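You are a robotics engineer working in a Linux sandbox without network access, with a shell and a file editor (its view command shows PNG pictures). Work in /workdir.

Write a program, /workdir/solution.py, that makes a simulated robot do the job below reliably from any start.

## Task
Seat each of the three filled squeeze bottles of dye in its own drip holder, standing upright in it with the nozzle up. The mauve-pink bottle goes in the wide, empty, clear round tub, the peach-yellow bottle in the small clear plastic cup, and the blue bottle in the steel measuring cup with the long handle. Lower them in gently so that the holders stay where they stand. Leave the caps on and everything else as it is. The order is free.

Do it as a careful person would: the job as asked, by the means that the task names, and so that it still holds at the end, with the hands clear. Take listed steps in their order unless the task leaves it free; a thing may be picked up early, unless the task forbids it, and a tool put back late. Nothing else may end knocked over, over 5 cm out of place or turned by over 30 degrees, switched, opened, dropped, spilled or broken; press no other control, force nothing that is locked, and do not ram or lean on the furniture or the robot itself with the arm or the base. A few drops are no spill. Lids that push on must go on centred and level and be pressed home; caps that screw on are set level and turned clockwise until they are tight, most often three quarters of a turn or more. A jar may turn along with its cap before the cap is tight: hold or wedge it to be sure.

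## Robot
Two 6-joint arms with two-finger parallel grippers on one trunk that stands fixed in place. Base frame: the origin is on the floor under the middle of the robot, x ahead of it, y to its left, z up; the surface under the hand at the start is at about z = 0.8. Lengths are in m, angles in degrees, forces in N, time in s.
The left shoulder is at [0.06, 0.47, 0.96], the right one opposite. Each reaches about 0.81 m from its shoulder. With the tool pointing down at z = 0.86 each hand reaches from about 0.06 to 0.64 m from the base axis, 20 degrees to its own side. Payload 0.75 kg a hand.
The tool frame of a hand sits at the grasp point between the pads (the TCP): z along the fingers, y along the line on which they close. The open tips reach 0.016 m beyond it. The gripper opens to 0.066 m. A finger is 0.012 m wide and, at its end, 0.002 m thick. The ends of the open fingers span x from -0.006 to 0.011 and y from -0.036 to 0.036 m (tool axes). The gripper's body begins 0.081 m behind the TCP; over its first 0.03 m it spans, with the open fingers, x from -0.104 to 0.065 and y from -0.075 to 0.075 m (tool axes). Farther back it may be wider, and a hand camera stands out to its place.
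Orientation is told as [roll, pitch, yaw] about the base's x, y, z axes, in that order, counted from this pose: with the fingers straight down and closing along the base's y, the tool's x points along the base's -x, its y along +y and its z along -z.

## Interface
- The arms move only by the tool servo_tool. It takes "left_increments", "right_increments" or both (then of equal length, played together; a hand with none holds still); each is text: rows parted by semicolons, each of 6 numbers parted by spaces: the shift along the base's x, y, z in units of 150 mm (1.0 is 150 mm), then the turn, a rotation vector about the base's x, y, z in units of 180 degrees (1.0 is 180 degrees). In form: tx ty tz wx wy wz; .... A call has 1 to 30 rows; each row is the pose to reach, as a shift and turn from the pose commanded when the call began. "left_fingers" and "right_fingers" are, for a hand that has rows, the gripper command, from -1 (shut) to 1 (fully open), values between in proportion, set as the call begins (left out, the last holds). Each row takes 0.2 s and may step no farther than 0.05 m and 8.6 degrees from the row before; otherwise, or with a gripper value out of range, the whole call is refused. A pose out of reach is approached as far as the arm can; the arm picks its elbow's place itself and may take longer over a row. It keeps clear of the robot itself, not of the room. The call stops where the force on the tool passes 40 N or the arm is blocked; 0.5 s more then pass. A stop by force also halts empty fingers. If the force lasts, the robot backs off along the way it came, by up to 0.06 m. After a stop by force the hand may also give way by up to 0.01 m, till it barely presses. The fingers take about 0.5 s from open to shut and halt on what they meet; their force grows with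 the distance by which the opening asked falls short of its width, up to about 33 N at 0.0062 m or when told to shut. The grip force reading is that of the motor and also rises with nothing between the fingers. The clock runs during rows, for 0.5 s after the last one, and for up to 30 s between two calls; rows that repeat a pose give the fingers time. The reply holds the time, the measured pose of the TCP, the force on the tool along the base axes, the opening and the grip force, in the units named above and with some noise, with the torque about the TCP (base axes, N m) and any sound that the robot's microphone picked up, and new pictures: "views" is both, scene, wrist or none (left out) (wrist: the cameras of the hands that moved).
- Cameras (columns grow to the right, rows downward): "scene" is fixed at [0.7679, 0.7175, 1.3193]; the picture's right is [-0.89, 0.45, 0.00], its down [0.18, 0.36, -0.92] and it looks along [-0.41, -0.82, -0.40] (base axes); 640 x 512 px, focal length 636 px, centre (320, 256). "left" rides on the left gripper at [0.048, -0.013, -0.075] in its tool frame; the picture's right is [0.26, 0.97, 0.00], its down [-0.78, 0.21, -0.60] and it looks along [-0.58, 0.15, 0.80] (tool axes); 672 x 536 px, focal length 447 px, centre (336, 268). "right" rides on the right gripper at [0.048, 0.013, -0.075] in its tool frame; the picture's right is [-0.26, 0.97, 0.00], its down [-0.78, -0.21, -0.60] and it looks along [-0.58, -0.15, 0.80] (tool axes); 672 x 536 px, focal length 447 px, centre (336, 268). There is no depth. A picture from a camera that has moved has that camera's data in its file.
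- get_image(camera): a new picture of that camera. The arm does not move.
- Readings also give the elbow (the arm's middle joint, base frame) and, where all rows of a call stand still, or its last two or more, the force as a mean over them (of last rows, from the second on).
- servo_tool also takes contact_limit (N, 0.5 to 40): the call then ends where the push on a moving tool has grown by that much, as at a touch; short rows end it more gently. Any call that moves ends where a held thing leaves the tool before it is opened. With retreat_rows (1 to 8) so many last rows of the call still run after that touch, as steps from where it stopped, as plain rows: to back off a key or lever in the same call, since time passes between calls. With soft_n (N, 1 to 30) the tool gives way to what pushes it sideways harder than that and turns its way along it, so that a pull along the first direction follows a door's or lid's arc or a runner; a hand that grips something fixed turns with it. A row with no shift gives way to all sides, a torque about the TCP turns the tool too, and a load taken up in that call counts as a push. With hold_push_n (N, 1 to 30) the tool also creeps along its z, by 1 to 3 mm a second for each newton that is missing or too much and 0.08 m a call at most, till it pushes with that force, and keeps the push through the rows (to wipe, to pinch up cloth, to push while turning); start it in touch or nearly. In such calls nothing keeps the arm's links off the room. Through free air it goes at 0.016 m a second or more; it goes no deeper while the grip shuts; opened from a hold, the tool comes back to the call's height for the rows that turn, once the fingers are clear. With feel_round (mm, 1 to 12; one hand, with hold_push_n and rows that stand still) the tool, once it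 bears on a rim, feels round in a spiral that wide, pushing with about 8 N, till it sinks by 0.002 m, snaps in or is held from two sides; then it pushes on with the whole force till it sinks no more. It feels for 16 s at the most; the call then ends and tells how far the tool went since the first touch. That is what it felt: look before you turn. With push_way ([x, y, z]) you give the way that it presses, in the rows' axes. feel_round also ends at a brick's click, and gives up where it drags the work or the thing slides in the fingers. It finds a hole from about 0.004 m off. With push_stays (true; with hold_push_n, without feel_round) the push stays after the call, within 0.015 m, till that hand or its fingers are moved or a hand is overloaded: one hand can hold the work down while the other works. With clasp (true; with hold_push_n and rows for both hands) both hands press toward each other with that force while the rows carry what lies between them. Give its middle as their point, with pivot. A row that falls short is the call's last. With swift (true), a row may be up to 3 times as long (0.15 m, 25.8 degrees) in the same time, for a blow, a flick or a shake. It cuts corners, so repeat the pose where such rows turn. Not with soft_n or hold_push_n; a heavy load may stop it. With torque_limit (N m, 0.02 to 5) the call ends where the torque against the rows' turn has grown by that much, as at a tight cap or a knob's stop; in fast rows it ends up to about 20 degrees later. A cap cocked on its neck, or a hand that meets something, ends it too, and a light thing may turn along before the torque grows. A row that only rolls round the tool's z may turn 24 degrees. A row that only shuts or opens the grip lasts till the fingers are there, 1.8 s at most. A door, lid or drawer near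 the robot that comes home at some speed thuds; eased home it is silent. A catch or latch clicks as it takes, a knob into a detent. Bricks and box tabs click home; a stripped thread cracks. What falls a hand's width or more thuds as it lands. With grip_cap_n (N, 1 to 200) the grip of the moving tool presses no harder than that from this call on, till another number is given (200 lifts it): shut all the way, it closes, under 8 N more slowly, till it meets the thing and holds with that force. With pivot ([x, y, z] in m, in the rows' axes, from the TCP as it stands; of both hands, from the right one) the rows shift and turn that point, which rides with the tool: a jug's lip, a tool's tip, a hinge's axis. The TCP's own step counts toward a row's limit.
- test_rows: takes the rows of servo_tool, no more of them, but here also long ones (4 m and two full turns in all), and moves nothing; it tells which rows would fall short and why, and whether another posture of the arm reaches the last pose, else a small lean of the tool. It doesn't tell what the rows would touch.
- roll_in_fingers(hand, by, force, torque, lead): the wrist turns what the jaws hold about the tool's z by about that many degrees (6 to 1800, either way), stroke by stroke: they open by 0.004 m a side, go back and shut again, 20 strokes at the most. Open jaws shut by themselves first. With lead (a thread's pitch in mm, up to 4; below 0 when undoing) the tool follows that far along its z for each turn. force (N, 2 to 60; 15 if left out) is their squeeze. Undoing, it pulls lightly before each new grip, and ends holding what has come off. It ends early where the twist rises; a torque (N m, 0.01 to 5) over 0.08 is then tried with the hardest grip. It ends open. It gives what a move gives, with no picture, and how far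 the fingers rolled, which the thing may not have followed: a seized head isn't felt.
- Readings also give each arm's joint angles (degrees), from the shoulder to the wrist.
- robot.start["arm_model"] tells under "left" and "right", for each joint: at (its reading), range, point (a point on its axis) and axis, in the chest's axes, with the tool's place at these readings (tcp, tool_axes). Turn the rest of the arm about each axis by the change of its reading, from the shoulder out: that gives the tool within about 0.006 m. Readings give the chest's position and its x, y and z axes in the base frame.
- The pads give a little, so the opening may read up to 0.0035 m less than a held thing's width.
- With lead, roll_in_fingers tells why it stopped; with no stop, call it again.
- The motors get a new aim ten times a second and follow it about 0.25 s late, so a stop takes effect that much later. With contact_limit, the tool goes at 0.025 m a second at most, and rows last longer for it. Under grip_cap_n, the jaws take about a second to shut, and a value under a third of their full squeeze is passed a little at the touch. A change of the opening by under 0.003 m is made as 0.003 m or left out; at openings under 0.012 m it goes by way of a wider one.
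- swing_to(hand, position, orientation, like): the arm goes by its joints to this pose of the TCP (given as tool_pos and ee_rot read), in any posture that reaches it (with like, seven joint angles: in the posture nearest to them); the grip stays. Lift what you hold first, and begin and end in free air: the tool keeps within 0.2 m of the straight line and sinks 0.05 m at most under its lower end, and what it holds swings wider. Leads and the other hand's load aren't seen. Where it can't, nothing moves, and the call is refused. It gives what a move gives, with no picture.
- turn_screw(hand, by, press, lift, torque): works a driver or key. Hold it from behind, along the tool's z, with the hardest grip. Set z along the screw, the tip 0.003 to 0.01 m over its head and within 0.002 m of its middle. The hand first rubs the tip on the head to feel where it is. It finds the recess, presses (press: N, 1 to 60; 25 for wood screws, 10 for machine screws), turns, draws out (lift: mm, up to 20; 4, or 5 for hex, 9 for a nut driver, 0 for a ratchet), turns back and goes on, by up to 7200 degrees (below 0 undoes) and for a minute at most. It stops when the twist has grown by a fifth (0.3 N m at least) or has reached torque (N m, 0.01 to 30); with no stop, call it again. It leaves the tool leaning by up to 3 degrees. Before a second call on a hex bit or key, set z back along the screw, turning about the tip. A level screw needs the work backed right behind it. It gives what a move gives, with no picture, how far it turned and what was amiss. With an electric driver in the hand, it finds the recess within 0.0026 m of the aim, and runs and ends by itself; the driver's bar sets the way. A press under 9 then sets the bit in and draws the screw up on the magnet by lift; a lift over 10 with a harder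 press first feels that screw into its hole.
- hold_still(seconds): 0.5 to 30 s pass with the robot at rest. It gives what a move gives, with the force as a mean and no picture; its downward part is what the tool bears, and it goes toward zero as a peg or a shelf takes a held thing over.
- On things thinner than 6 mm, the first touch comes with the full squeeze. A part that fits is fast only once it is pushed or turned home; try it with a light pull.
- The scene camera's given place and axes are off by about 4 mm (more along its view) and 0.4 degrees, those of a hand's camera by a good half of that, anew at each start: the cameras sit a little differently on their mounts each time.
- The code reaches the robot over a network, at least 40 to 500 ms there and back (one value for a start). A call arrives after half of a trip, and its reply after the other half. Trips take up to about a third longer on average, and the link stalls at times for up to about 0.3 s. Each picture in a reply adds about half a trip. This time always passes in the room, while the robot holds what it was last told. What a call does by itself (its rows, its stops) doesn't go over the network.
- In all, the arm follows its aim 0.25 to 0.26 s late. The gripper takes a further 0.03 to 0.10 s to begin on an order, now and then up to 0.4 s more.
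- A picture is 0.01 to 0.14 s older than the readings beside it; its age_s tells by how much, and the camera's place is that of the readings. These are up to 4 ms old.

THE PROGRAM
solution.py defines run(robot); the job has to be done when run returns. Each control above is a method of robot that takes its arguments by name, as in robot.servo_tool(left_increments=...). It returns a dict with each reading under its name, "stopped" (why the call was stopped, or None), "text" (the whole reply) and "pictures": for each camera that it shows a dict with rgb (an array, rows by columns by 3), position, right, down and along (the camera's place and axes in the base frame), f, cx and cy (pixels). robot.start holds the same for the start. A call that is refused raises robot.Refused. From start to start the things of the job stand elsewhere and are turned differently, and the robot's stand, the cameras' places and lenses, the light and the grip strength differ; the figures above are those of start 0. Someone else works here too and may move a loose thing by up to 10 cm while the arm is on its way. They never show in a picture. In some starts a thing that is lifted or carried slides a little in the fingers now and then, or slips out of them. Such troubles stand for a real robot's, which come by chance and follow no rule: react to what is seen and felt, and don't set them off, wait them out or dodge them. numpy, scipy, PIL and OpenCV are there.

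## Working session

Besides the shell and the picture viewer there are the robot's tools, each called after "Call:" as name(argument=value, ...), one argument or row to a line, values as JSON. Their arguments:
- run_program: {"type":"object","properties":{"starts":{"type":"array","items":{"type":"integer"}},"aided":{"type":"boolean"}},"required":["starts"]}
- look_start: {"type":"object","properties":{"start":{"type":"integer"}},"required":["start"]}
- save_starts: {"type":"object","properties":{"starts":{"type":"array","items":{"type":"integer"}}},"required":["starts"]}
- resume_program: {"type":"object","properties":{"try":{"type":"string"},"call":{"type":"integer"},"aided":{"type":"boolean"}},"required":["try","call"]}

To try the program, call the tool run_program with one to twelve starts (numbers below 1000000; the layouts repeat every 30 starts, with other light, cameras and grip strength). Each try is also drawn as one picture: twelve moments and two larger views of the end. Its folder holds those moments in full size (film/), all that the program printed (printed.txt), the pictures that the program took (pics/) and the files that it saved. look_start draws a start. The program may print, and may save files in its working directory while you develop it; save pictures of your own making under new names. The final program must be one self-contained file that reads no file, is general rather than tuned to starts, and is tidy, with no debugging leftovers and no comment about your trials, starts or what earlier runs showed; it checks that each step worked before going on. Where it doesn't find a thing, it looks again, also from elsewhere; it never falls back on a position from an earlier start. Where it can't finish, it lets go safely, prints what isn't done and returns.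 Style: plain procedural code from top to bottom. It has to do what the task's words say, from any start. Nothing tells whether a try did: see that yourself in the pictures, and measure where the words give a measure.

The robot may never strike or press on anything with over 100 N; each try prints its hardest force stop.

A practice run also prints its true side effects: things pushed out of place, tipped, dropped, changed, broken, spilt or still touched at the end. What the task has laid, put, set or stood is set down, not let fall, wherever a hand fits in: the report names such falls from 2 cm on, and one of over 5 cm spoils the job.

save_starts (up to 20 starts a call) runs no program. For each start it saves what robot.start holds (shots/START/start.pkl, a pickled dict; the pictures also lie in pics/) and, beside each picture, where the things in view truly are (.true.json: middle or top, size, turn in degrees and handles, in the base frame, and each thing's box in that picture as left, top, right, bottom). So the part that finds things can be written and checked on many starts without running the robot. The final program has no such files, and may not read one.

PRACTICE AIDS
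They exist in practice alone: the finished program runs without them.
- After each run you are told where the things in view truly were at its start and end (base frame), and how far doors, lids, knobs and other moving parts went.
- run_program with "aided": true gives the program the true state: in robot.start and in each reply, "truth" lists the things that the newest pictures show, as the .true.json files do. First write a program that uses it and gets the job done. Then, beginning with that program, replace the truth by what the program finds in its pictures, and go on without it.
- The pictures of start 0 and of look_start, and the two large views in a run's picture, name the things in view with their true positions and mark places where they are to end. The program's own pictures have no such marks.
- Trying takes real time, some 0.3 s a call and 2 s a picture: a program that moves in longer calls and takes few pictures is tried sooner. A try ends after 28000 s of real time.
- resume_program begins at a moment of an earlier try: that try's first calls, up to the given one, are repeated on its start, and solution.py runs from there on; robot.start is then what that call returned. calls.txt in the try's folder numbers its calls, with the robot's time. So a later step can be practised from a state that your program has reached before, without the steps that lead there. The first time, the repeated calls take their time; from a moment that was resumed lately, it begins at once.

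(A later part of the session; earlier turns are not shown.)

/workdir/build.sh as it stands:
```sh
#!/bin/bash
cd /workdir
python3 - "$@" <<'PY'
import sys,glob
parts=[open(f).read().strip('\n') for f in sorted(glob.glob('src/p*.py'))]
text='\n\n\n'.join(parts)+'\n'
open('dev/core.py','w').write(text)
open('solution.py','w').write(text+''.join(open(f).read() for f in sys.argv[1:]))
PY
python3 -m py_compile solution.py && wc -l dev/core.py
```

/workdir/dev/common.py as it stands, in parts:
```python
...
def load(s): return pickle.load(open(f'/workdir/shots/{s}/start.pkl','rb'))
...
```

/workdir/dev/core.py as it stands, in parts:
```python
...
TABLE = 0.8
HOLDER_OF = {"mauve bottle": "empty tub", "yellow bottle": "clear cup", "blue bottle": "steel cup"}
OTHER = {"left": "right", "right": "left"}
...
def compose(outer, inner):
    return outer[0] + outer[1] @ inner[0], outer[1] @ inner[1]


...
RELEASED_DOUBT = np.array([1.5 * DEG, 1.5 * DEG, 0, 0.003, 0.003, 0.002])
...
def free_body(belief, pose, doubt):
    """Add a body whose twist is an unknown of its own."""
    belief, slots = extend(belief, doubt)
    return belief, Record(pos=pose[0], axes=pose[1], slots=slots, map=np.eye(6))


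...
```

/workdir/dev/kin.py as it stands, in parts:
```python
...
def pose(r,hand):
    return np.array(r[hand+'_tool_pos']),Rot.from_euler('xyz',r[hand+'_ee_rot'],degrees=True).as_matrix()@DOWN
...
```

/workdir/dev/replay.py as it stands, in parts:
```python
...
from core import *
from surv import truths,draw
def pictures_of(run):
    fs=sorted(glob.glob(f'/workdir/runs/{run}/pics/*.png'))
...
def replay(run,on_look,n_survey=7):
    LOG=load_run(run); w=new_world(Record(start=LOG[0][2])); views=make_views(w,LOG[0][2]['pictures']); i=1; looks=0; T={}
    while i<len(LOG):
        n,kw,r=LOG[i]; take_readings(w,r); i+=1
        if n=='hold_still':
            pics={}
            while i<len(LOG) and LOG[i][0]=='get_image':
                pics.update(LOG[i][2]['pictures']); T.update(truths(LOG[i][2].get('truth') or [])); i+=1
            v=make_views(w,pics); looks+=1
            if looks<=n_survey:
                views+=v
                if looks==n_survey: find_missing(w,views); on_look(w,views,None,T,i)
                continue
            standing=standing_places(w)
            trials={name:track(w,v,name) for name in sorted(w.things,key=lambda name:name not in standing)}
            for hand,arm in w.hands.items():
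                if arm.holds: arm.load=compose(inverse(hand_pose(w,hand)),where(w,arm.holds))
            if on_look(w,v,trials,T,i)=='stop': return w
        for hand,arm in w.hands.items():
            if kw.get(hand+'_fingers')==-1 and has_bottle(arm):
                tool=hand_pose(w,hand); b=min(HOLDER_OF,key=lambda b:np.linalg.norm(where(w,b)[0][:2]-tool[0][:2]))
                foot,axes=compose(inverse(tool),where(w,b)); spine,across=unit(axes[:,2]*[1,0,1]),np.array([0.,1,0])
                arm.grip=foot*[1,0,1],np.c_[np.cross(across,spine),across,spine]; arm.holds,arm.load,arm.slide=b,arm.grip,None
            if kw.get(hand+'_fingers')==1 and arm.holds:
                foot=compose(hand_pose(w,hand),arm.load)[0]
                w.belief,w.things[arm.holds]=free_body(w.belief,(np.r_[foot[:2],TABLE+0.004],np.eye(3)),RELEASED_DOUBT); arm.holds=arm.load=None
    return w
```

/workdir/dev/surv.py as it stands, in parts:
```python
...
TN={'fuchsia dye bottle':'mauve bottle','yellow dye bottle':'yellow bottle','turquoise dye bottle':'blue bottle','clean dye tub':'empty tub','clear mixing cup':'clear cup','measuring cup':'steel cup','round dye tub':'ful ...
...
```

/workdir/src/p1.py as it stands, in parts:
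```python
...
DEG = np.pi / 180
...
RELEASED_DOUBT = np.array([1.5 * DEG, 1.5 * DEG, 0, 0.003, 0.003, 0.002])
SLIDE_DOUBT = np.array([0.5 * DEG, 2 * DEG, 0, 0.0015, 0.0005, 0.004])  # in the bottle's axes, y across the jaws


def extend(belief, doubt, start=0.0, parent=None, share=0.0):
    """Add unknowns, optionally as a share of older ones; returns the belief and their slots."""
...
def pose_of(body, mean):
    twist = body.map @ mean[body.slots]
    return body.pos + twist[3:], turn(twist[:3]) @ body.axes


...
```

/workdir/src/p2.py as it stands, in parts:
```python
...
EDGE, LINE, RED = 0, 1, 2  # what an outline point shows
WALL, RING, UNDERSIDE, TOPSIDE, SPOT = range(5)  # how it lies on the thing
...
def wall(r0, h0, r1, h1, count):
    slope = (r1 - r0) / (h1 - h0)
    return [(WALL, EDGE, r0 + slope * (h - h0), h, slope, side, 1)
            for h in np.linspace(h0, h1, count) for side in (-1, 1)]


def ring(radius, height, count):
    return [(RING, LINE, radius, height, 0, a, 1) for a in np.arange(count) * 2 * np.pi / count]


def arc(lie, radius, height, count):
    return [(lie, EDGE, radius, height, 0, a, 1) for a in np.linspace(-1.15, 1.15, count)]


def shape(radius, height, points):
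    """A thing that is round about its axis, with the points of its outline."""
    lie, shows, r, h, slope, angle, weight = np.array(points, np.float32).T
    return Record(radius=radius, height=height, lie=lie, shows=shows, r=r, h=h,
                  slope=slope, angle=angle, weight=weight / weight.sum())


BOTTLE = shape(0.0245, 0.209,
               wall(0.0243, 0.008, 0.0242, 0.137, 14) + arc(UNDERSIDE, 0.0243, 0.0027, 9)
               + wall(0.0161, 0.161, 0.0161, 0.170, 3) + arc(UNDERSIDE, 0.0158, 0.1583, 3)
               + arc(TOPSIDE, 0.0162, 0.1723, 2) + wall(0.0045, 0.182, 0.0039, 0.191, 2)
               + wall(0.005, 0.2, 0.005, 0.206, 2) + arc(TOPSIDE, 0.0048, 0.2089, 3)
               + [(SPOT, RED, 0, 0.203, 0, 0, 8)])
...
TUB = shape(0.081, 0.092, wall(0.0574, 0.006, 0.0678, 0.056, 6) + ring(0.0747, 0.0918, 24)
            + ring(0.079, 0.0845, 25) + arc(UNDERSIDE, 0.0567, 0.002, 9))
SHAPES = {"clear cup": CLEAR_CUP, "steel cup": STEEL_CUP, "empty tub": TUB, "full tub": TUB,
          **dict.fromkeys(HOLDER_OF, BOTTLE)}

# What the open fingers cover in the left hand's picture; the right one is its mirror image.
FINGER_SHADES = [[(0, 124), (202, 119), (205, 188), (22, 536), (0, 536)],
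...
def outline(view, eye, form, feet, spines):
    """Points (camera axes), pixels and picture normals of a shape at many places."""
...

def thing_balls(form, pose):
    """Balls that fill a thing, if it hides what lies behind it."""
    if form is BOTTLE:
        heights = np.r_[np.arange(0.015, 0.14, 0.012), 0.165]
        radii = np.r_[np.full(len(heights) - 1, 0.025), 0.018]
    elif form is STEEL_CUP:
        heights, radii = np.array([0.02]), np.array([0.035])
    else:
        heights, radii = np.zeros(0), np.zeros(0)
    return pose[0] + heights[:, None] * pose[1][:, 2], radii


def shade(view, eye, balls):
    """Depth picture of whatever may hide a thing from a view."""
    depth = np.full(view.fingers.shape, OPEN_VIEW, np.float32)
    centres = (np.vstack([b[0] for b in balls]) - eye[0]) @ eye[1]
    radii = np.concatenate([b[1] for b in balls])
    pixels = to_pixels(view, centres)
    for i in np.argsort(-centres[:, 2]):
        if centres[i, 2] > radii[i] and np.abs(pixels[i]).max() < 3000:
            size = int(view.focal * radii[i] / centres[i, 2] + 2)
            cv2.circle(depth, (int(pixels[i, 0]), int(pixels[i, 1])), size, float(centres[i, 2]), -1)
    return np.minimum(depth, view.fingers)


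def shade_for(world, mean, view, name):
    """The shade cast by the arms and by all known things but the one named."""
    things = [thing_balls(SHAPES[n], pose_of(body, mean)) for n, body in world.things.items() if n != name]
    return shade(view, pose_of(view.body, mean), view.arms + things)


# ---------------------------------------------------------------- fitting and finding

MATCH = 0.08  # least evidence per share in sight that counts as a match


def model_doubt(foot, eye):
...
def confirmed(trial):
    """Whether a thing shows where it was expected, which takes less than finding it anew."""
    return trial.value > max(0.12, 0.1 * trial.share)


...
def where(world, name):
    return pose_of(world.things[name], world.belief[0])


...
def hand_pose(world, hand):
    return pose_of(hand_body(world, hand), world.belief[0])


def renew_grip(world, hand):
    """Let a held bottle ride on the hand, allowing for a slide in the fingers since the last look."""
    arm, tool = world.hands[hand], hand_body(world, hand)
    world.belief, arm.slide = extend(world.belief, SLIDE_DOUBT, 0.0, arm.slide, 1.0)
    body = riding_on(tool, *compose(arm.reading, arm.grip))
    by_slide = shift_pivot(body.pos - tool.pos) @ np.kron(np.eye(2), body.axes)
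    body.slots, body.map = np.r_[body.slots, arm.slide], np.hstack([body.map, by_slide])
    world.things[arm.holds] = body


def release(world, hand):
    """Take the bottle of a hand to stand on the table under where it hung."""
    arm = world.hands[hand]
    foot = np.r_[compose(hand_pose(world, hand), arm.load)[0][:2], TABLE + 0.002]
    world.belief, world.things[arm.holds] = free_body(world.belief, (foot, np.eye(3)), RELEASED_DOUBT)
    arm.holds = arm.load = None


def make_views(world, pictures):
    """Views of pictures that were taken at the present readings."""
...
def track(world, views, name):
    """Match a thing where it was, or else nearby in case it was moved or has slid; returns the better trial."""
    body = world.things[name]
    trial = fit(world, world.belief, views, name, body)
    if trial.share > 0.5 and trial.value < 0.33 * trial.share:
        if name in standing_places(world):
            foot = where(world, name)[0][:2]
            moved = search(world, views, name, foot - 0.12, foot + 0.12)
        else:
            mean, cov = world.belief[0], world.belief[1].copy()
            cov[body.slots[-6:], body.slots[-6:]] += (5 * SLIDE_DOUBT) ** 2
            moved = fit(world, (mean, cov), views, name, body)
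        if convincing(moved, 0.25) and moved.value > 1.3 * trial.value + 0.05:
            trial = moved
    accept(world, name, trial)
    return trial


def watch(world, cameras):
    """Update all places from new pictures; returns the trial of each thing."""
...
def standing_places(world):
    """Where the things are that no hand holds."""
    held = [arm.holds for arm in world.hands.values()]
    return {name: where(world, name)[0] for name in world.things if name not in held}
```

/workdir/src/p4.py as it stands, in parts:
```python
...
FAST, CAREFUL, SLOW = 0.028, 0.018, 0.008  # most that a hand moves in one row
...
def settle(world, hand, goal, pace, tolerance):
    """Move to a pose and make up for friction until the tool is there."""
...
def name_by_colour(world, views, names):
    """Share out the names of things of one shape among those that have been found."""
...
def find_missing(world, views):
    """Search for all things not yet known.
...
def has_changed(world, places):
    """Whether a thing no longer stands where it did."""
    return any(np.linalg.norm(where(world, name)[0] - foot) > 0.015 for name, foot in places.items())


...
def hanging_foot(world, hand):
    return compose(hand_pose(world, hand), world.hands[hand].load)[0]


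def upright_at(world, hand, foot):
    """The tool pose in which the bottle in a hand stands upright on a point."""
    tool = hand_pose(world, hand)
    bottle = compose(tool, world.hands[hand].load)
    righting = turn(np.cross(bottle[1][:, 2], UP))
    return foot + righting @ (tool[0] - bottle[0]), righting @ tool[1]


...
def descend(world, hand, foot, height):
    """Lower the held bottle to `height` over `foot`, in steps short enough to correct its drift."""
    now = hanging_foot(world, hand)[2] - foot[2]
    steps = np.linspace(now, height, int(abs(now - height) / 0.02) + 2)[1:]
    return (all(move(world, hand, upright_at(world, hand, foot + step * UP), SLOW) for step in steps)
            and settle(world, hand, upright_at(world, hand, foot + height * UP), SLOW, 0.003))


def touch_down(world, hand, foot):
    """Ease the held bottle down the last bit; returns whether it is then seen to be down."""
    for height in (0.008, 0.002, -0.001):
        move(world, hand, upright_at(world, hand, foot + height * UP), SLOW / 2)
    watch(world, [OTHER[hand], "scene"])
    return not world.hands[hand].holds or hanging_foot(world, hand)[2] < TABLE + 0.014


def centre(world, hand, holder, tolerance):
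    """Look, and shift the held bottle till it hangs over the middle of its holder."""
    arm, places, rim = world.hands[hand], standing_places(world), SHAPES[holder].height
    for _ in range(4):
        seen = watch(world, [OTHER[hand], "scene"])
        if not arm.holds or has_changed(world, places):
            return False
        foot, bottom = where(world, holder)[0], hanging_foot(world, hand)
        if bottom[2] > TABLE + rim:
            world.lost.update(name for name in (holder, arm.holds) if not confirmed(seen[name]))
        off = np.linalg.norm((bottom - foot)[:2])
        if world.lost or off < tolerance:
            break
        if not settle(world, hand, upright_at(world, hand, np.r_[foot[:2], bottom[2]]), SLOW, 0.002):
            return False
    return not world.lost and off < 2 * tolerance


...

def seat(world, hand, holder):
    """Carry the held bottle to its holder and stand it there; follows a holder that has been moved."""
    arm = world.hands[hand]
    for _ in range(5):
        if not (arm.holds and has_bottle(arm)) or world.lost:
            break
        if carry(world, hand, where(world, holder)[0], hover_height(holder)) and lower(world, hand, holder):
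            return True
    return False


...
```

```bash
cd /workdir && python3 - <<'E'
s=open('dev/replay.py').read()
s=s.replace("""            v=make_views(w,pics); looks+=1
""","""            for hand,arm in w.hands.items():
                if arm.holds and arm.gap<0.02: release(w,hand)
            v=make_views(w,pics); looks+=1
""")
s=s.replace("""                foot=compose(hand_pose(w,hand),arm.load)[0]
                w.belief,w.things[arm.holds]=free_body(w.belief,(np.r_[foot[:2],TABLE+0.004],np.eye(3)),RELEASED_DOUBT); arm.holds=arm.load=None
""","""                release(w,hand)
""")
s=s.replace("if looks==n_survey: find_missing(w,views); on_look","if looks==n_survey: find_missing(w,views); [name_by_colour(w,views,[n for n in SHAPES if SHAPES[n] is f]) for f in (BOTTLE,TUB)]; on_look")
open('dev/replay.py','w').write(s)
E
sed -n 1,40p dev/surv.py; cat dev/common.py | head -30
cat > dev/held.py <<'E'
"""Errors of the held bottle relative to its holder, over replays.  usage: held.py TAG RUN..."""
import sys,pickle
from replay import *
tag=sys.argv[1]; out=[]
for run in sys.argv[2:]:
    k=[0]
    def on(w,v,trials,T,i):
        if trials is None: return
        k[0]+=1
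        for h,arm in w.hands.items():
            b=arm.holds
            if b and b in T and HOLDER_OF[b] in T and HOLDER_OF[b] in w.things:
                ho=HOLDER_OF[b]; p=where(w,b); q=where(w,ho)[0]
                c=p[0]+0.085*p[1][:,2]
                tb,th=T[b],T[ho]
                e=(c-q)-(tb[0]-np.r_[th[0][:2],0.8])
                out.append(dict(run=run,look=k[0],bottle=b,e=e,tilt=np.degrees(np.arccos(min(1,p[1][2,2]))),ttilt=tb[1],z=tb[0][2]-0.885,
                                apart=np.linalg.norm((tb[0]-th[0])[:2]),value=trials[b].value,share=trials[b].share,hvalue=trials[ho].value,hshare=trials[ho].share,slide=w.belief[0][arm.slide].copy()))
        for b,ho in HOLDER_OF.items():
            if b in T and ho in T and b in standing_places(w) and np.linalg.norm((T[b][0]-T[ho][0])[:2])<0.04 and ho in w.things:
                p=where(w,b); q=where(w,ho)[0]
                out.append(dict(run=run,look=k[0],bottle=b,seated=True,e=(p[0]+0.085*p[1][:,2]-q)-(T[b][0]-np.r_[T[ho][0][:2],0.8]),value=trials[b].value,share=trials[b].share,cams=len(v)))
    try: replay(run,on)
    except Exception as ex:
        import traceback; traceback.print_exc(); print('FAILED',run)
pickle.dump(out,open(f'/workdir/view/held_{tag}.pkl','wb'))
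E
```

```text
import sys,time,pickle,glob
sys.path.insert(0,'/workdir/dev')
from common import *
from core import *
TN={'fuchsia dye bottle':'mauve bottle','yellow dye bottle':'yellow bottle','turquoise dye bottle':'blue bottle','clean dye tub':'empty tub','clear mixing cup':'clear cup','measuring cup':'steel cup','round dye tub':'full tub'}
def truths(tr):
    out={}
    for t in tr:
        if t['name'] in TN:
            c=np.array(t['centre'][:2],float)
            if t['name']=='measuring cup': c=c-0.042*np.array([np.cos(np.radians(t['yaw'])),np.sin(np.radians(t['yaw']))])
            out[TN[t['name']]]=c
    return out
def load_survey(path):
    LOG=pickle.load(open(path,'rb'))
    w=new_world(Record(start=LOG[0][0])); views=[]
    for r,p in LOG:
        take_readings(w,r); views+=make_views(w,p)
    T={}
    for r,p in LOG:
        if r.get('truth'): T.update(truths(r['truth']))
    return w,views,T,LOG
def draw(w,v,names=None):
    im=v.rgb[...,::-1].copy(); m=w.belief[0]
    for n,b in w.things.items():
        pose=pose_of(b,m); f=SHAPES[n]
        pts,px,nr,ex=outline(v,pose_of(v.body,m),f,pose[0][None],pose[1][None,:,2])
        seen=ex&in_sight(shade_for(w,m,v,n),pts,px)
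        for q,s,e in zip(px[0],seen[0],ex[0]):
            if e and np.abs(q).max()<2000: cv2.circle(im,(int((q[0]-.5)*16),int((q[1]-.5)*16)),20,(0,255,0) if s else (0,0,255),-1,cv2.LINE_AA,4)
    return im
if __name__=='__main__':
    for s in sys.argv[2:]:
        w,views,T,LOG=load_survey(f'/workdir/runs/{sys.argv[1]}_start{s}/log.pkl')
        print('start',s)
        low,high=np.array([0.17,-0.6]),np.array([0.85,0.6])
        for n in ['clear cup','tub','steel cup','b0','b1','b2']:
            t0=time.time(); tr=search(w,views,n,low,high)
            p=pose_of(tr.body,tr.belief[0])
            near=min(T,key=lambda k:np.linalg.norm(T[k]-p[0][:2]))
import json,pickle,glob,os,sys
import numpy as np, cv2
from scipy.spatial.transform import Rotation as Rot
from scipy.optimize import least_squares
np.set_printoptions(precision=4,suppress=True,linewidth=160)
def load(s): return pickle.load(open(f'/workdir/shots/{s}/start.pkl','rb'))
def truth(s,c): return json.load(open(f'/workdir/shots/{s}/pics/000_{c}.true.json'))['things']
def camR(p): return np.array([p['right'],p['down'],p['along']]).T
def proj(p,X,R=None,t=None):
    R=camR(p) if R is None else R; t=p['position'] if t is None else t
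    c=(np.asarray(X)-t)@R
    return np.stack([p['cx']+p['f']*c[...,0]/c[...,2],p['cy']+p['f']*c[...,1]/c[...,2]],-1)
```

```bash
cd /workdir && python3 - <<'E'
s=open('dev/replay.py').read()
s=s.replace("from surv import truths,draw\n","""from surv import TN,draw
def truths(tr):
    out={}
    for t in tr:
        if t['name'] in TN:
            c=np.array(t['centre'],float)
            if t['name']=='measuring cup': c[:2]-=0.042*np.array([np.cos(np.radians(t['yaw'])),np.sin(np.radians(t['yaw']))])
            out[TN[t['name']]]=(c,t.get('tilt',0))
    return out
""")
open('dev/replay.py','w').write(s)
E
cat > dev/held_s.py <<'E'
import sys,pickle,glob,numpy as np
np.set_printoptions(precision=1,suppress=True,linewidth=160)
R=[r for f in glob.glob(f'/workdir/view/held_{sys.argv[1]}_*.pkl') for r in pickle.load(open(f,'rb'))]
H=[r for r in R if not r.get('seated') and r['apart']<0.04 and r['z']>-0.002]
rim={'mauve bottle':.092,'yellow bottle':.08,'blue bottle':.052}
for b in rim:
    for nm,sel in (('above',lambda r:r['z']>rim[b]),('inside',lambda r:r['z']<=rim[b])):
        X=[r for r in H if r['bottle']==b and sel(r)]; e=np.array([r['e'] for r in X])*1000; t=np.array([r['tilt']-r['ttilt'] for r in X]); xy=np.hypot(e[:,0],e[:,1])
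        print('%-14s %-6s n=%3d xy rms %.1f max %.1f | z mean %.1f sd %.1f max %.1f | tilt rms %.1f max %.1f | value min %.2f med %.2f ratio min %.2f | holder min %.2f'%(b,nm,len(X),np.sqrt((xy**2).mean()),xy.max(),e[:,2].mean(),e[:,2].std(),np.abs(e[:,2]).max(),np.sqrt((t**2).mean()),np.abs(t).max(),min(r['value'] for r in X),np.median([r['value'] for r in X]),min(r['value']/max(r['share'],.01) for r in X),min(r['hvalue'] for r in X)))
for r in sorted(H,key=lambda r:(r['run'],r['look'])):
    if np.hypot(*r['e'][:2])>0.0045 or abs(r['e'][2])>0.005 or abs(r['tilt']-r['ttilt'])>2.5:
        print(r['run'],r['look'],r['bottle'][:5],'z %.0f'%(r['z']*1000),'e',r['e']*1000,'tilt %.1f/%d'%(r['tilt'],r['ttilt']),'%.2f/%.1f'%(r['value'],r['share']),'slide',r['slide'][:2]*57.3,r['slide'][3:]*1000)
S=[r for r in R if r.get('seated')]
for b in rim:
    X=[r for r in S if r['bottle']==b]; e=np.array([r['e'] for r in X])*1000; xy=np.hypot(e[:,0],e[:,1]); F=[r for r in X if r['cams']==3]
    print('seated',b,len(X),'xy rms %.1f max %.1f'%(np.sqrt((xy**2).mean()),xy.max()),'3-cam value min %.2f ratio min %.2f'%(min(r['value'] for r in F),min(r['value']/max(r['share'],.01) for r in F)))
E
cat > dev/held_all.sh <<'E'
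#!/bin/bash
cd /workdir/dev; export OMP_NUM_THREADS=1 OPENBLAS_NUM_THREADS=1
tag=$1; shift; runs=($@); n=${#runs[@]}; rm -f ../view/held_${tag}_*.pkl
python3 held.py ${tag}_a ${runs[@]:0:n/2} & python3 held.py ${tag}_b ${runs[@]:n/2}; wait
python3 held_s.py $tag
E
chmod +x dev/held_all.sh; ./build.sh dev/wrap.py; time dev/held_all.sh base $(ls runs | grep -E '^(008|009)_')
```

```text
1290 dev/core.py
mauve bottle   above  n= 38 xy rms 1.2 max 3.1 | z mean 0.0 sd 0.7 max 1.5 | tilt rms 0.5 max 1.6 | value min 0.34 med 0.74 ratio min 0.34 | holder min 0.32
mauve bottle   inside n= 61 xy rms 1.2 max 3.0 | z mean -0.0 sd 0.9 max 2.1 | tilt rms 0.5 max 1.9 | value min 0.41 med 0.78 ratio min 0.33 | holder min 0.37
yellow bottle  above  n= 38 xy rms 1.1 max 2.6 | z mean -0.5 sd 0.6 max 2.1 | tilt rms 0.5 max 0.9 | value min 0.59 med 0.85 ratio min 0.44 | holder min 0.64
yellow bottle  inside n= 56 xy rms 1.5 max 4.1 | z mean -1.1 sd 1.9 max 7.3 | tilt rms 0.8 max 1.9 | value min 0.54 med 0.81 ratio min 0.37 | holder min 0.58
blue bottle    above  n= 40 xy rms 1.6 max 2.8 | z mean 0.2 sd 0.8 max 1.5 | tilt rms 0.6 max 1.6 | value min 0.42 med 0.79 ratio min 0.41 | holder min 0.37
blue bottle    inside n= 56 xy rms 1.9 max 4.2 | z mean -0.3 sd 3.1 max 12.8 | tilt rms 0.9 max 5.6 | value min 0.17 med 0.68 ratio min 0.13 | holder min 0.32
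008_start14 24 yello z 4 e [ 0.4  2.3 -7.3] tilt 1.3/0 0.60/1.5 slide [-0.6 -0.3] [-0.6  0.2 -6.3]
009_start3 22 yello z 4 e [ 0.3  2.1 -6.4] tilt 0.8/0 0.58/1.4 slide [-0.4  1.1] [ 0.5 -0.1 -6.5]
009_start3 33 blue  z 4 e [ -0.5   1.2 -10. ] tilt 0.2/0 0.17/1.4 slide [-0.7 -0.7] [ 0.  -0.3 -9.3]
009_start30 25 blue  z 16 e [  0.2  -1.4 -12.8] tilt 0.5/1 0.27/1.2 slide [ 1.  -0.5] [ -0.9  -0.2 -13.7]
009_start30 26 blue  z 4 e [  0.1  -1.6 -12.7] tilt 1.0/1 0.25/1.2 slide [ 0.5 -1.2] [ -1.   -0.4 -13.8]
009_start35 10 blue  z 24 e [-0.5  1.9  5.2] tilt 24.6/19 0.68/1.3 slide [-1.2  4.1] [ 0.5 -0.2  4.8]
009_start35 11 blue  z 24 e [-1.4  3.9  5.7] tilt 20.4/19 0.57/1.4 slide [-0.9 -0.1] [-0.7  0.1  5.5]
seated mauve bottle 325 xy rms 1.0 max 2.0 3-cam value min 0.00 ratio min 0.00
seated yellow bottle 240 xy rms 3.0 max 6.4 3-cam value min 0.09 ratio min 0.24
seated blue bottle 149 xy rms 1.9 max 16.5 3-cam value min 0.00 ratio min 0.00
real	4m48.441s
user	8m51.095s
sys	0m3.280s
```

```bash
cd /workdir && cp -r src src_v2 && python3 - <<'E'
s=open('src/p2.py').read()
old=s[s.index('def shape('):s.index('SHAPES = {')]
new='''def solid(radius, heights):
    """Balls (x, y, z, radius) that fill a round body."""
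    return [(0, 0, h, radius) for h in heights]


def hollow(r0, r1, height):
    """Balls that cover the wall of a cup."""
    return [(r * np.cos(a), r * np.sin(a), h, 0.009)
            for r, h in np.linspace((r0, 0.006), (r1, height - 0.007), int(height / 0.012) + 1)
            for a in np.linspace(0, 2 * np.pi, int(r / 0.002), endpoint=False)]


def shape(radius, height, balls, points):
    """A thing that is round about its axis, with the balls that cover it and the points of its outline."""
    lie, shows, r, h, slope, angle, weight = np.array(points, np.float32).T
    return Record(radius=radius, height=height, balls=np.array(balls), lie=lie, shows=shows, r=r, h=h,
                  slope=slope, angle=angle, weight=weight / weight.sum())


BOTTLE = shape(0.0245, 0.209, solid(0.025, np.arange(0.015, 0.14, 0.012)) + solid(0.018, [0.165]),
               wall(0.0243, 0.008, 0.0242, 0.137, 14) + arc(UNDERSIDE, 0.0243, 0.0027, 9)
               + wall(0.0161, 0.161, 0.0161, 0.170, 3) + arc(UNDERSIDE, 0.0158, 0.1583, 3)
               + arc(TOPSIDE, 0.0162, 0.1723, 2) + wall(0.0045, 0.182, 0.0039, 0.191, 2)
               + wall(0.005, 0.2, 0.005, 0.206, 2) + arc(TOPSIDE, 0.0048, 0.2089, 3)
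               + [(SPOT, RED, 0, 0.203, 0, 0, 8)])
CLEAR_CUP = shape(0.038, 0.080, hollow(0.027, 0.034, 0.080),
                  wall(0.0282, 0.006, 0.0352, 0.068, 7) + ring(0.0368, 0.079, 30) + arc(UNDERSIDE, 0.0279, 0.0018, 9))
STEEL_CUP = shape(0.040, 0.052, hollow(0.033, 0.034, 0.052),
                  wall(0.0357, 0.006, 0.0368, 0.038, 5) + ring(0.0393, 0.0513, 30) + arc(UNDERSIDE, 0.0357, 0.0006, 9))
TUB = shape(0.081, 0.092, hollow(0.055, 0.073, 0.092),
            wall(0.0574, 0.006, 0.0678, 0.056, 6) + ring(0.0747, 0.0918, 24) + ring(0.079, 0.0845, 25)
            + arc(UNDERSIDE, 0.0567, 0.002, 9))
'''
s=s.replace(old,new)
old=s[s.index('def thing_balls('):s.index('def shade(view')]
new='''def thing_balls(form, pose):
    """Centres and radii of the balls that cover a thing."""
    return pose[0] + form.balls[:, :3] @ pose[1].T, form.balls[:, 3]


'''
s=s.replace(old,new)
old=s[s.index('def shade_for('):s.index('# ---------------------------------------------------------------- fitting')]
new='''def shade_for(world, mean, view, name):
    """The shade cast on a thing by the arms and the other things.

    Clear plastic counts as hiding a bottle, since a holder's edges are easily taken for those of a bottle in it.
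    """
    hiders = [n for n in world.things if n != name and (name in HOLDER_OF or SHAPES[n] in (BOTTLE, STEEL_CUP))]
    things = [thing_balls(SHAPES[n], pose_of(world.things[n], mean)) for n in hiders]
    return shade(view, pose_of(view.body, mean), view.arms + things)


'''
new=new.replace("SHAPES[n] in (BOTTLE, STEEL_CUP)","n not in SEE_THROUGH")
s=s.replace(old,new)
s=s.replace('''          **dict.fromkeys(HOLDER_OF, BOTTLE)}
''','''          **dict.fromkeys(HOLDER_OF, BOTTLE)}
SEE_THROUGH = "clear cup", "empty tub", "full tub"
''')
s=s.replace("world.belief, arm.slide = extend(world.belief, SLIDE_DOUBT, 0.0, arm.slide, 1.0)","world.belief, arm.slide = extend(world.belief, GRIP_DOUBT if arm.slide is None else CREEP_DOUBT, 0.0, arm.slide, 1.0)")
s=s.replace("(5 * SLIDE_DOUBT) ** 2","SLIDE_DOUBT ** 2")
open('src/p2.py','w').write(s)
s=open('src/p1.py').read()
s=s.replace("""SLIDE_DOUBT = np.array([0.5 * DEG, 2 * DEG, 0, 0.0015, 0.0005, 0.004])  # in the bottle's axes, y across the jaws
""","""
# Of a bottle in the fingers, in its own axes with y across the jaws: at first, from look to look, and after a slide.
GRIP_DOUBT = np.array([0.5 * DEG, 1.2 * DEG, 0, 0.0015, 0.0005, 0.002])
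CREEP_DOUBT = np.array([0.1 * DEG, 0.5 * DEG, 0, 0.0004, 0.0002, 0.003])
SLIDE_DOUBT = np.array([0.5 * DEG, 3 * DEG, 0, 0.003, 0.0005, 0.02])
""")
open('src/p1.py','w').write(s)
E
./build.sh dev/wrap.py; time dev/held_all.sh mask $(ls runs | grep -E '^(008|009)_')
```

```text
1305 dev/core.py
mauve bottle   above  n= 38 xy rms 1.2 max 3.0 | z mean 0.1 sd 0.7 max 1.4 | tilt rms 0.5 max 1.6 | value min 0.35 med 0.73 ratio min 0.34 | holder min 0.32
mauve bottle   inside n= 61 xy rms 1.3 max 3.1 | z mean 0.2 sd 0.8 max 2.2 | tilt rms 0.5 max 1.0 | value min 0.24 med 0.68 ratio min 0.34 | holder min 0.37
yellow bottle  above  n= 38 xy rms 1.1 max 2.8 | z mean -0.5 sd 0.6 max 2.0 | tilt rms 0.5 max 0.9 | value min 0.60 med 0.87 ratio min 0.43 | holder min 0.63
yellow bottle  inside n= 56 xy rms 1.5 max 3.7 | z mean -1.0 sd 1.1 max 4.4 | tilt rms 0.6 max 1.1 | value min 0.25 med 0.65 ratio min 0.40 | holder min 0.57
blue bottle    above  n= 40 xy rms 1.5 max 2.8 | z mean 0.3 sd 0.8 max 1.5 | tilt rms 0.5 max 1.5 | value min 0.44 med 0.76 ratio min 0.41 | holder min 0.37
blue bottle    inside n= 56 xy rms 1.7 max 3.7 | z mean 0.3 sd 0.7 max 2.0 | tilt rms 0.5 max 0.9 | value min 0.34 med 0.66 ratio min 0.43 | holder min 0.32
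seated mauve bottle 325 xy rms 1.6 max 4.3 3-cam value min 0.00 ratio min 0.00
seated yellow bottle 240 xy rms 3.3 max 6.8 3-cam value min 0.00 ratio min 0.00
seated blue bottle 149 xy rms 1.7 max 3.9 3-cam value min 0.00 ratio min 0.00
real	5m41.587s
user	10m23.454s
sys	0m4.485s
```

```bash
cd /workdir && python3 - <<'E'
import pickle,glob,numpy as np
for tag in ('base','mask'):
    R=[r for f in glob.glob(f'view/held_{tag}_*.pkl') for r in pickle.load(open(f,'rb'))]
    first={}
    for r in R:
        if r.get('seated'): first.setdefault((r['run'],r['bottle']),r)
    v=sorted((round(r['value'],2),round(r['share'],1),k) for k,r in first.items())
    print(tag,v[:6])
    w=sorted(((round(1000*np.hypot(*r['e'][:2]),1),r['run'],r['look'],np.round(r['e']*1000,1)) for r in R if r.get('seated') and r['bottle'][0]=='y'),key=lambda x:-x[0])
    print([x for x in w[:40:8]])
E
```

```text
base [(np.float64(0.59), np.float32(2.1), ('009_start3', 'blue bottle')), (np.float64(0.81), np.float32(1.9), ('009_start30', 'blue bottle')), (np.float64(0.81), np.float32(2.0), ('009_start35', 'blue bottle')), (np.float64(0.82), np.float32(2.1), ('008_start16', 'blue bottle')), (np.float64(1.01), np.float32(2.6), ('008_start17', 'blue bottle')), (np.float64(1.02), np.float32(2.3), ('009_start33', 'mauve bottle'))]
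[(np.float64(6.4), '009_start30', 37, array([-2.1,  6. , -1.5])), (np.float64(6.1), '009_start30', 31, array([-1.9,  5.8, -1.6])), (np.float64(5.3), '009_start30', 19, array([-1.4,  5.1, -1.6])), (np.float64(5.1), '009_start30', 24, array([-1.5,  4.9, -1.9])), (np.float64(4.0), '008_start14', 36, array([ 2.1, -3.4, -2.7]))]
mask [(np.float64(0.7), np.float32(1.4), ('009_start35', 'blue bottle')), (np.float64(0.83), np.float32(1.7), ('008_start16', 'blue bottle')), (np.float64(0.84), np.float32(1.6), ('009_start3', 'blue bottle')), (np.float64(0.84), np.float32(1.6), ('009_start30', 'blue bottle')), (np.float64(0.88), np.float32(1.7), ('009_start33', 'yellow bottle')), (np.float64(0.88), np.float32(1.8), ('009_start33', 'mauve bottle'))]
[(np.float64(6.8), '008_start30', 16, array([-1.2,  6.7, -1.6])), (np.float64(6.3), '009_start30', 34, array([-1.7,  6.1, -1.8])), (np.float64(6.0), '008_start14', 34, array([ 2.9, -5.2, -1.2])), (np.float64(5.5), '008_start14', 30, array([ 2.8, -4.8, -1.4])), (np.float64(5.1), '009_start19', 24, array([ 2.5, -4.4, -2.5]))]
```

```bash
cd /workdir && sed -n 1,60p runs/009_start30/diag.txt | cut -c1-220 | grep -v -E "^ (take|carry|post)" | sed -n 12,40p
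```

```text
 look 5 call 50 t94 rls: clear 0.81/2.0(-3,0,1) steel 0.83/1.8(-1,-1,0) mauve 1.32/2.3(-1,0,0) yello 1.19/2.0(-1,0,0) blue  0.93/1.9(-1,1,0) empty 0.72/2.0(-1,-2,0) full  0.24/0.9(-3,1,0)
 look 6 call 55 t109 s: clear 0.47/1.0(-3,0,1) steel 0.39/1.0(-1,-1,0) mauve 0.56/1.0(-1,0,0) yello 0.42/0.7(-2,1,0) blue  0.44/1.0(-1,1,0) empty 0.44/1.0(-1,-2,0) full  0.23/0.9(-3,1,0)
PLAN ('yellow bottle', 'right', 'pitch 45', 'cost 0.62')
 look 7 call 59 t118 rs: clear 0.48/1.0(-3,0,1) steel 0.38/1.0(-1,-1,0) mauve 0.96/1.7(-1,0,0) yello 0.82/1.4(-2,1,0) blue  0.83/1.7(-1,1,0) empty 0.43/1.0(-1,-2,0) full  0.24/0.8(-4,1,0)
 look 8 call 64 t124 rs: clear 0.48/1.0(-3,0,1) steel 0.39/1.0(-1,-1,0) mauve 0.82/1.4(-1,0,0) yello 0.77/1.3(-2,1,0) blue  0.75/1.5(-1,1,0) empty 0.43/1.0(-1,-2,0) full  0.16/0.5(-4,1,0)
 look 9 call 71 t136 ls: clear 1.13/2.0(-3,0,1) steel 0.65/2.0(-1,-1,0) mauve 0.58/1.0(-1,0,0) blue  0.47/1.0(-1,1,0) empty 0.44/1.0(-1,-2,0) full  0.00/0.0(-3,1,0) yello 0.42/0.7(-1,1,0)
    held: rel [-231.7 191.0 -0.3] tilt [-0.5 0.1] slide [-0.3 0.2] [0.1 0.1 0.1] gap 0.0471 TRUE rel [-234.0 190.0 0.0] tilt 1
 look 10 call 76 t142 ls: clear 1.13/2.0(-3,0,1) steel 0.65/2.0(-1,-1,0) mauve 0.58/1.0(-1,0,0) blue  0.46/1.0(-1,1,0) empty 0.43/1.0(-1,-2,0) full  0.21/0.8(-3,1,0) yello 0.58/1.0(-2,2,0)
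    held: rel [-231.1 190.4 124.8] tilt [-0.4 0.5] slide [-0.5 0.5] [0.2 0.1 0.2] gap 0.0471 TRUE rel [-233.0 189.0 125.0] tilt 0
 look 11 call 82 t155 ls: clear 1.14/2.0(-3,0,1) steel 0.73/2.0(-1,-1,0) mauve 0.57/1.0(-1,0,0) blue  0.47/1.0(-1,1,0) empty 0.44/1.0(-1,-2,0) full  0.28/1.0(-3,1,0) yello 0.83/1.6(-2,-2,-1)
    held: rel [3.7 -1.5 127.0] tilt [-1.1 0.8] slide [-0.5 -0.7] [-0.7 0.1 -2.7] gap 0.0462 TRUE rel [1.0 2.0 129.0] tilt 1
 look 12 call 88 t160 ls: clear 1.03/1.8(-3,0,1) steel 0.73/2.0(-1,-1,0) mauve 0.57/1.0(-1,0,0) blue  0.47/1.0(-1,1,0) empty 0.43/1.0(-1,-2,0) full  0.28/1.0(-3,1,0) yello 0.75/1.6(-2,-3,-1)
    held: rel [-0.0 -1.6 97.7] tilt [-0.2 0.1] slide [-0.4 -1.2] [-1.1 0.0 -2.5] gap 0.0462 TRUE rel [-1.0 1.0 99.0] tilt 1
 look 13 call 94 t165 ls: clear 0.94/1.7(-2,0,1) steel 0.68/2.0(-1,-1,0) mauve 0.57/1.0(-1,0,0) blue  0.47/1.0(0,1,0) empty 0.43/1.0(-1,-2,0) full  0.27/1.0(-3,1,0) yello 0.77/1.6(-1,-4,0)
    held: rel [-1.2 -0.8 66.3] tilt [0.2 0.0] slide [-0.4 -1.1] [-0.9 -0.2 -2.5] gap 0.0462 TRUE rel [-2.0 3.0 67.0] tilt 1
 look 14 call 101 t172 ls: clear 0.97/1.7(-1,-4,1) steel 0.72/2.0(-1,-1,0) mauve 0.58/1.0(0,0,0) blue  0.48/1.0(0,1,0) empty 0.44/1.0(0,-2,0) full  0.27/1.0(-2,1,0) yello 0.66/1.6(-1,-4,0)
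    held: rel [-1.1 1.5 18.0] tilt [-0.0 -0.4] slide [-0.2 -1.1] [-0.9 -0.3 -2.9] gap 0.0462 TRUE rel [-1.0 1.0 19.0] tilt 1
 look 15 call 107 t177 ls: clear 0.94/1.7(-1,-4,1) steel 0.72/2.0(-1,-1,0) mauve 0.59/1.0(-1,0,0) blue  0.48/1.0(0,1,0) empty 0.43/1.0(0,-2,0) full  0.27/1.0(-3,1,0) yello 0.57/1.6(-1,-4,-1)
    held: rel [1.6 1.5 2.2] tilt [-0.3 -0.7] slide [0.3 -0.7] [-1.1 -0.1 -3.3] gap 0.0462 TRUE rel [1.0 0.0 4.0] tilt 0
 lower -> True call 107 gaps [0.066, 0.0462]
 seat -> True call 107 gaps [0.066, 0.0462]
 let_go -> None call 110 gaps [0.066, 0.066]
 look 16 call 114 t185 rls: clear 0.94/1.7(-2,-5,1) steel 0.75/2.0(-1,-2,0) mauve 0.57/1.0(0,0,0) yello 1.24/2.6(-3,0,-1) blue  0.47/1.0(0,0,0) empty 0.43/1.0(0,-2,0) full  0.28/1.0(-3,0,0)
 look 17 call 118 t197 s: clear 0.38/0.8(-2,-5,1) steel 0.42/1.0(-1,-2,0) mauve 0.56/1.0(0,0,0) yello 0.42/1.0(-3,0,-1) blue  0.46/1.0(0,0,0) empty 0.43/1.0(0,-2,0) full  0.28/1.0(-3,0,0)
PLAN ('blue bottle', 'right', 'pitch 20', 'cost 1.12')
 look 18 call 123 t208 rs: clear 0.37/0.8(-2,-5,1) steel 0.41/1.0(-1,-1,0) mauve 0.87/1.7(0,0,0) yello 0.37/1.0(-3,0,-1) blue  0.75/1.6(0,1,0) empty 0.44/1.0(0,-2,0) full  0.25/1.0(-3,0,0)
 look 19 call 128 t214 rs: clear 0.38/0.8(-2,-5,1) steel 0.41/1.0(-1,-1,0) mauve 0.81/1.6(0,0,0) yello 0.40/1.0(-3,0,-1) blue  0.75/1.6(0,1,0) empty 0.44/1.0(0,-2,0) full  0.25/1.0(-3,0,0)
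 look 20 call 135 t228 ls: clear 0.58/1.1(-2,-5,1) steel 0.68/1.8(-1,-1,0) mauve 0.54/1.0(0,0,0) yello 0.36/0.9(-3,0,-1) empty 0.44/1.0(0,-2,0) full  0.26/1.0(-3,0,0) blue  0.44/0.9(1,2,0)
    held: rel [-350.6 196.8 -0.5] tilt [-0.1 -0.4] slide [0.2 -0.2] [-0.1 0.0 0.2] gap 0.0450 TRUE rel [-351.9 193.8 0.0] tilt 0
```

```bash
cd /workdir && grep -A45 "PLAN ('mauve" runs/009_start0/diag.txt | sed -E 's/(clear|steel|yello|blue |full ) [0-9.]+\/[0-9.]+\([-0-9,]+\) ?//g' | cut -c1-200
```

```text
PLAN ('mauve bottle', 'left', 'pitch 45', 'cost 0.97')
 look 23 call 158 t260 ls: mauve 0.84/1.6(-1,2,0) empty 0.66/1.4(-1,0,0) 
 look 24 call 163 t265 ls: mauve 0.85/1.6(-1,2,0) empty 0.62/1.1(-1,0,0) 
 take -> True call 168 gaps [0.0474, 0.066]
 post_lookout -> True call 170 gaps [0.0474, 0.066]
 look 25 call 173 t283 rs: empty 0.82/1.7(-1,0,0) mauve 0.47/0.9(-1,0,-1)
    held: rel [-203.9 -92.9 -0.7] tilt [-0.3 0.1] slide [0.0 0.2] [-0.2 0.0 -0.2] gap 0.0474 TRUE rel [-204.0 -93.0 0.0] tilt 0
 look 26 call 178 t289 rs: empty 0.85/1.7(-1,0,0) mauve 0.53/0.9(-1,1,-1)
    held: rel [-204.7 -92.0 124.3] tilt [-0.0 -0.2] slide [0.1 -0.4] [-0.9 0.1 0.2] gap 0.0468 TRUE rel [-204.0 -93.0 125.0] tilt 0
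 carry -> True call 180 gaps [0.0462, 0.066]
 look 27 call 183 t298 rs: empty 0.78/1.6(-1,0,0) mauve 0.86/1.7(-1,-1,0)
    held: rel [1.1 -0.3 138.6] tilt [-0.6 1.0] slide [0.1 -0.9] [-2.1 -0.0 -0.4] gap 0.0462 TRUE rel [1.0 2.0 139.0] tilt 1
 look 28 call 189 t304 rs: empty 0.78/1.6(-1,0,0) mauve 0.82/1.7(-1,0,0)
    held: rel [-1.0 -0.0 107.7] tilt [0.0 -0.1] slide [0.1 -1.0] [-2.3 0.1 -0.0] gap 0.0462 TRUE rel [-1.0 0.0 108.0] tilt 0
 look 29 call 195 t310 rs: empty 0.79/1.5(-1,0,0) mauve 0.77/1.7(-1,0,1)
    held: rel [-0.5 0.4 78.5] tilt [0.3 0.2] slide [0.2 -1.1] [-2.6 0.2 0.4] gap 0.0462 TRUE rel [0.0 1.0 78.0] tilt 0
 look 30 call 202 t317 rs: empty 0.72/1.4(-1,0,0) mauve 0.83/1.7(-2,-2,2)
    held: rel [-2.6 -3.2 18.7] tilt [0.4 0.8] slide [-0.5 -1.7] [-2.0 -0.1 1.5] gap 0.0462 TRUE rel [-1.0 0.0 17.0] tilt 0
 look 31 call 208 t322 rs: empty 0.70/1.4(-1,0,0) mauve 0.86/1.7(-1,-3,3)
    held: rel [1.0 -3.0 19.9] tilt [0.2 1.1] slide [-1.2 -2.2] [-1.6 -0.2 2.8] gap 0.0462 TRUE rel [2.0 2.0 17.0] tilt 1
 look 32 call 217 t329 rs: empty 0.73/1.4(-1,0,0) mauve 0.77/1.7(-2,-5,5)
    held: rel [-2.7 -1.4 18.5] tilt [1.1 1.3] slide [-2.4 -2.9] [-1.7 -0.4 4.9] gap 0.0462 TRUE rel [0.0 5.0 14.0] tilt 2
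 look 33 call 221 t333 rs: empty 0.72/1.4(-1,0,0) mauve 0.72/1.7(-2,-5,6)
    held: rel [-0.9 -2.2 19.2] tilt [0.3 1.3] slide [-3.6 -4.0] [-1.8 -0.3 7.1] gap 0.0462 TRUE rel [1.0 5.0 13.0] tilt 4
 look 34 call 227 t341 rs: empty 0.70/1.4(-1,0,0) mauve 0.75/1.7(-2,-2,3)
    held: rel [3.4 5.0 8.2] tilt [-1.0 -1.9] slide [-2.4 -2.0] [-2.4 0.0 3.4] gap 0.0462 TRUE rel [3.0 4.0 5.0] tilt 5
 lower -> True call 227 gaps [0.0462, 0.066]
 seat -> True call 227 gaps [0.0462, 0.066]
 let_go -> None call 230 gaps [0.066, 0.066]
 look 35 call 234 t348 lrs: mauve 1.31/2.5(-1,-2,0) empty 0.90/1.8(-1,-1,0) 
 look 36 call 239 t363 s: mauve 0.43/0.9(-1,-2,0) empty 0.48/0.8(-1,-1,0) 
END calls 239 clock 363.3 cpu 35
```

```bash
cd /workdir && python3 - <<'E'
s=open('src/p4.py').read()
old=s[s.index('def centre('):s.index('def seat(')]
new='''def centre(world, hand, holder, share):
    """Look, and shift the held bottle till it is within a share of its holder's radius from the middle."""
    arm, places, form = world.hands[hand], standing_places(world), SHAPES[holder]
    for _ in range(4):
        seen = watch(world, [OTHER[hand], "scene"])
        if not arm.holds or has_changed(world, places):
            return False
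        foot, bottom = where(world, holder)[0], hanging_foot(world, hand)
        off = np.linalg.norm((bottom - foot)[:2])
        if bottom[2] > TABLE + form.height:
            world.lost.update(name for name in (holder, arm.holds) if not confirmed(seen[name]))
        elif off > form.radius - BOTTLE.radius:
            return False
        if world.lost or off < share * form.radius:
            break
        if not settle(world, hand, upright_at(world, hand, np.r_[foot[:2], bottom[2]]), SLOW, 0.002):
            return False
    return not world.lost and off < 2 * share * form.radius


def lower(world, hand, holder):
    """Lower the held bottle into its holder in steps, centring it before each."""
    rim = SHAPES[holder].height
    for share, height in ((0.2, rim + 0.018), (0.08, rim - 0.012), (0.08, 0.02)):
        if not (centre(world, hand, holder, share) and descend(world, hand, where(world, holder)[0], height)):
            return False
    return centre(world, hand, holder, 0.08) and touch_down(world, hand, where(world, holder)[0])


'''
s=s.replace(old,new)
open('src/p4.py','w').write(s)
s=open('src/p2.py').read()
s=s.replace("""    world.belief, arm.slide = extend(world.belief, GRIP_DOUBT if arm.slide is None else CREEP_DOUBT, 0.0, arm.slide, 1.0)
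""","""    doubt = GRIP_DOUBT if arm.slide is None else CREEP_DOUBT
    world.belief, arm.slide = extend(world.belief, doubt, 0.0, arm.slide, 1.0)
""")
open('src/p2.py','w').write(s)
E
./build.sh dev/wrap.py; awk 'length>120' dev/core.py
```

```text
1308 dev/core.py
```

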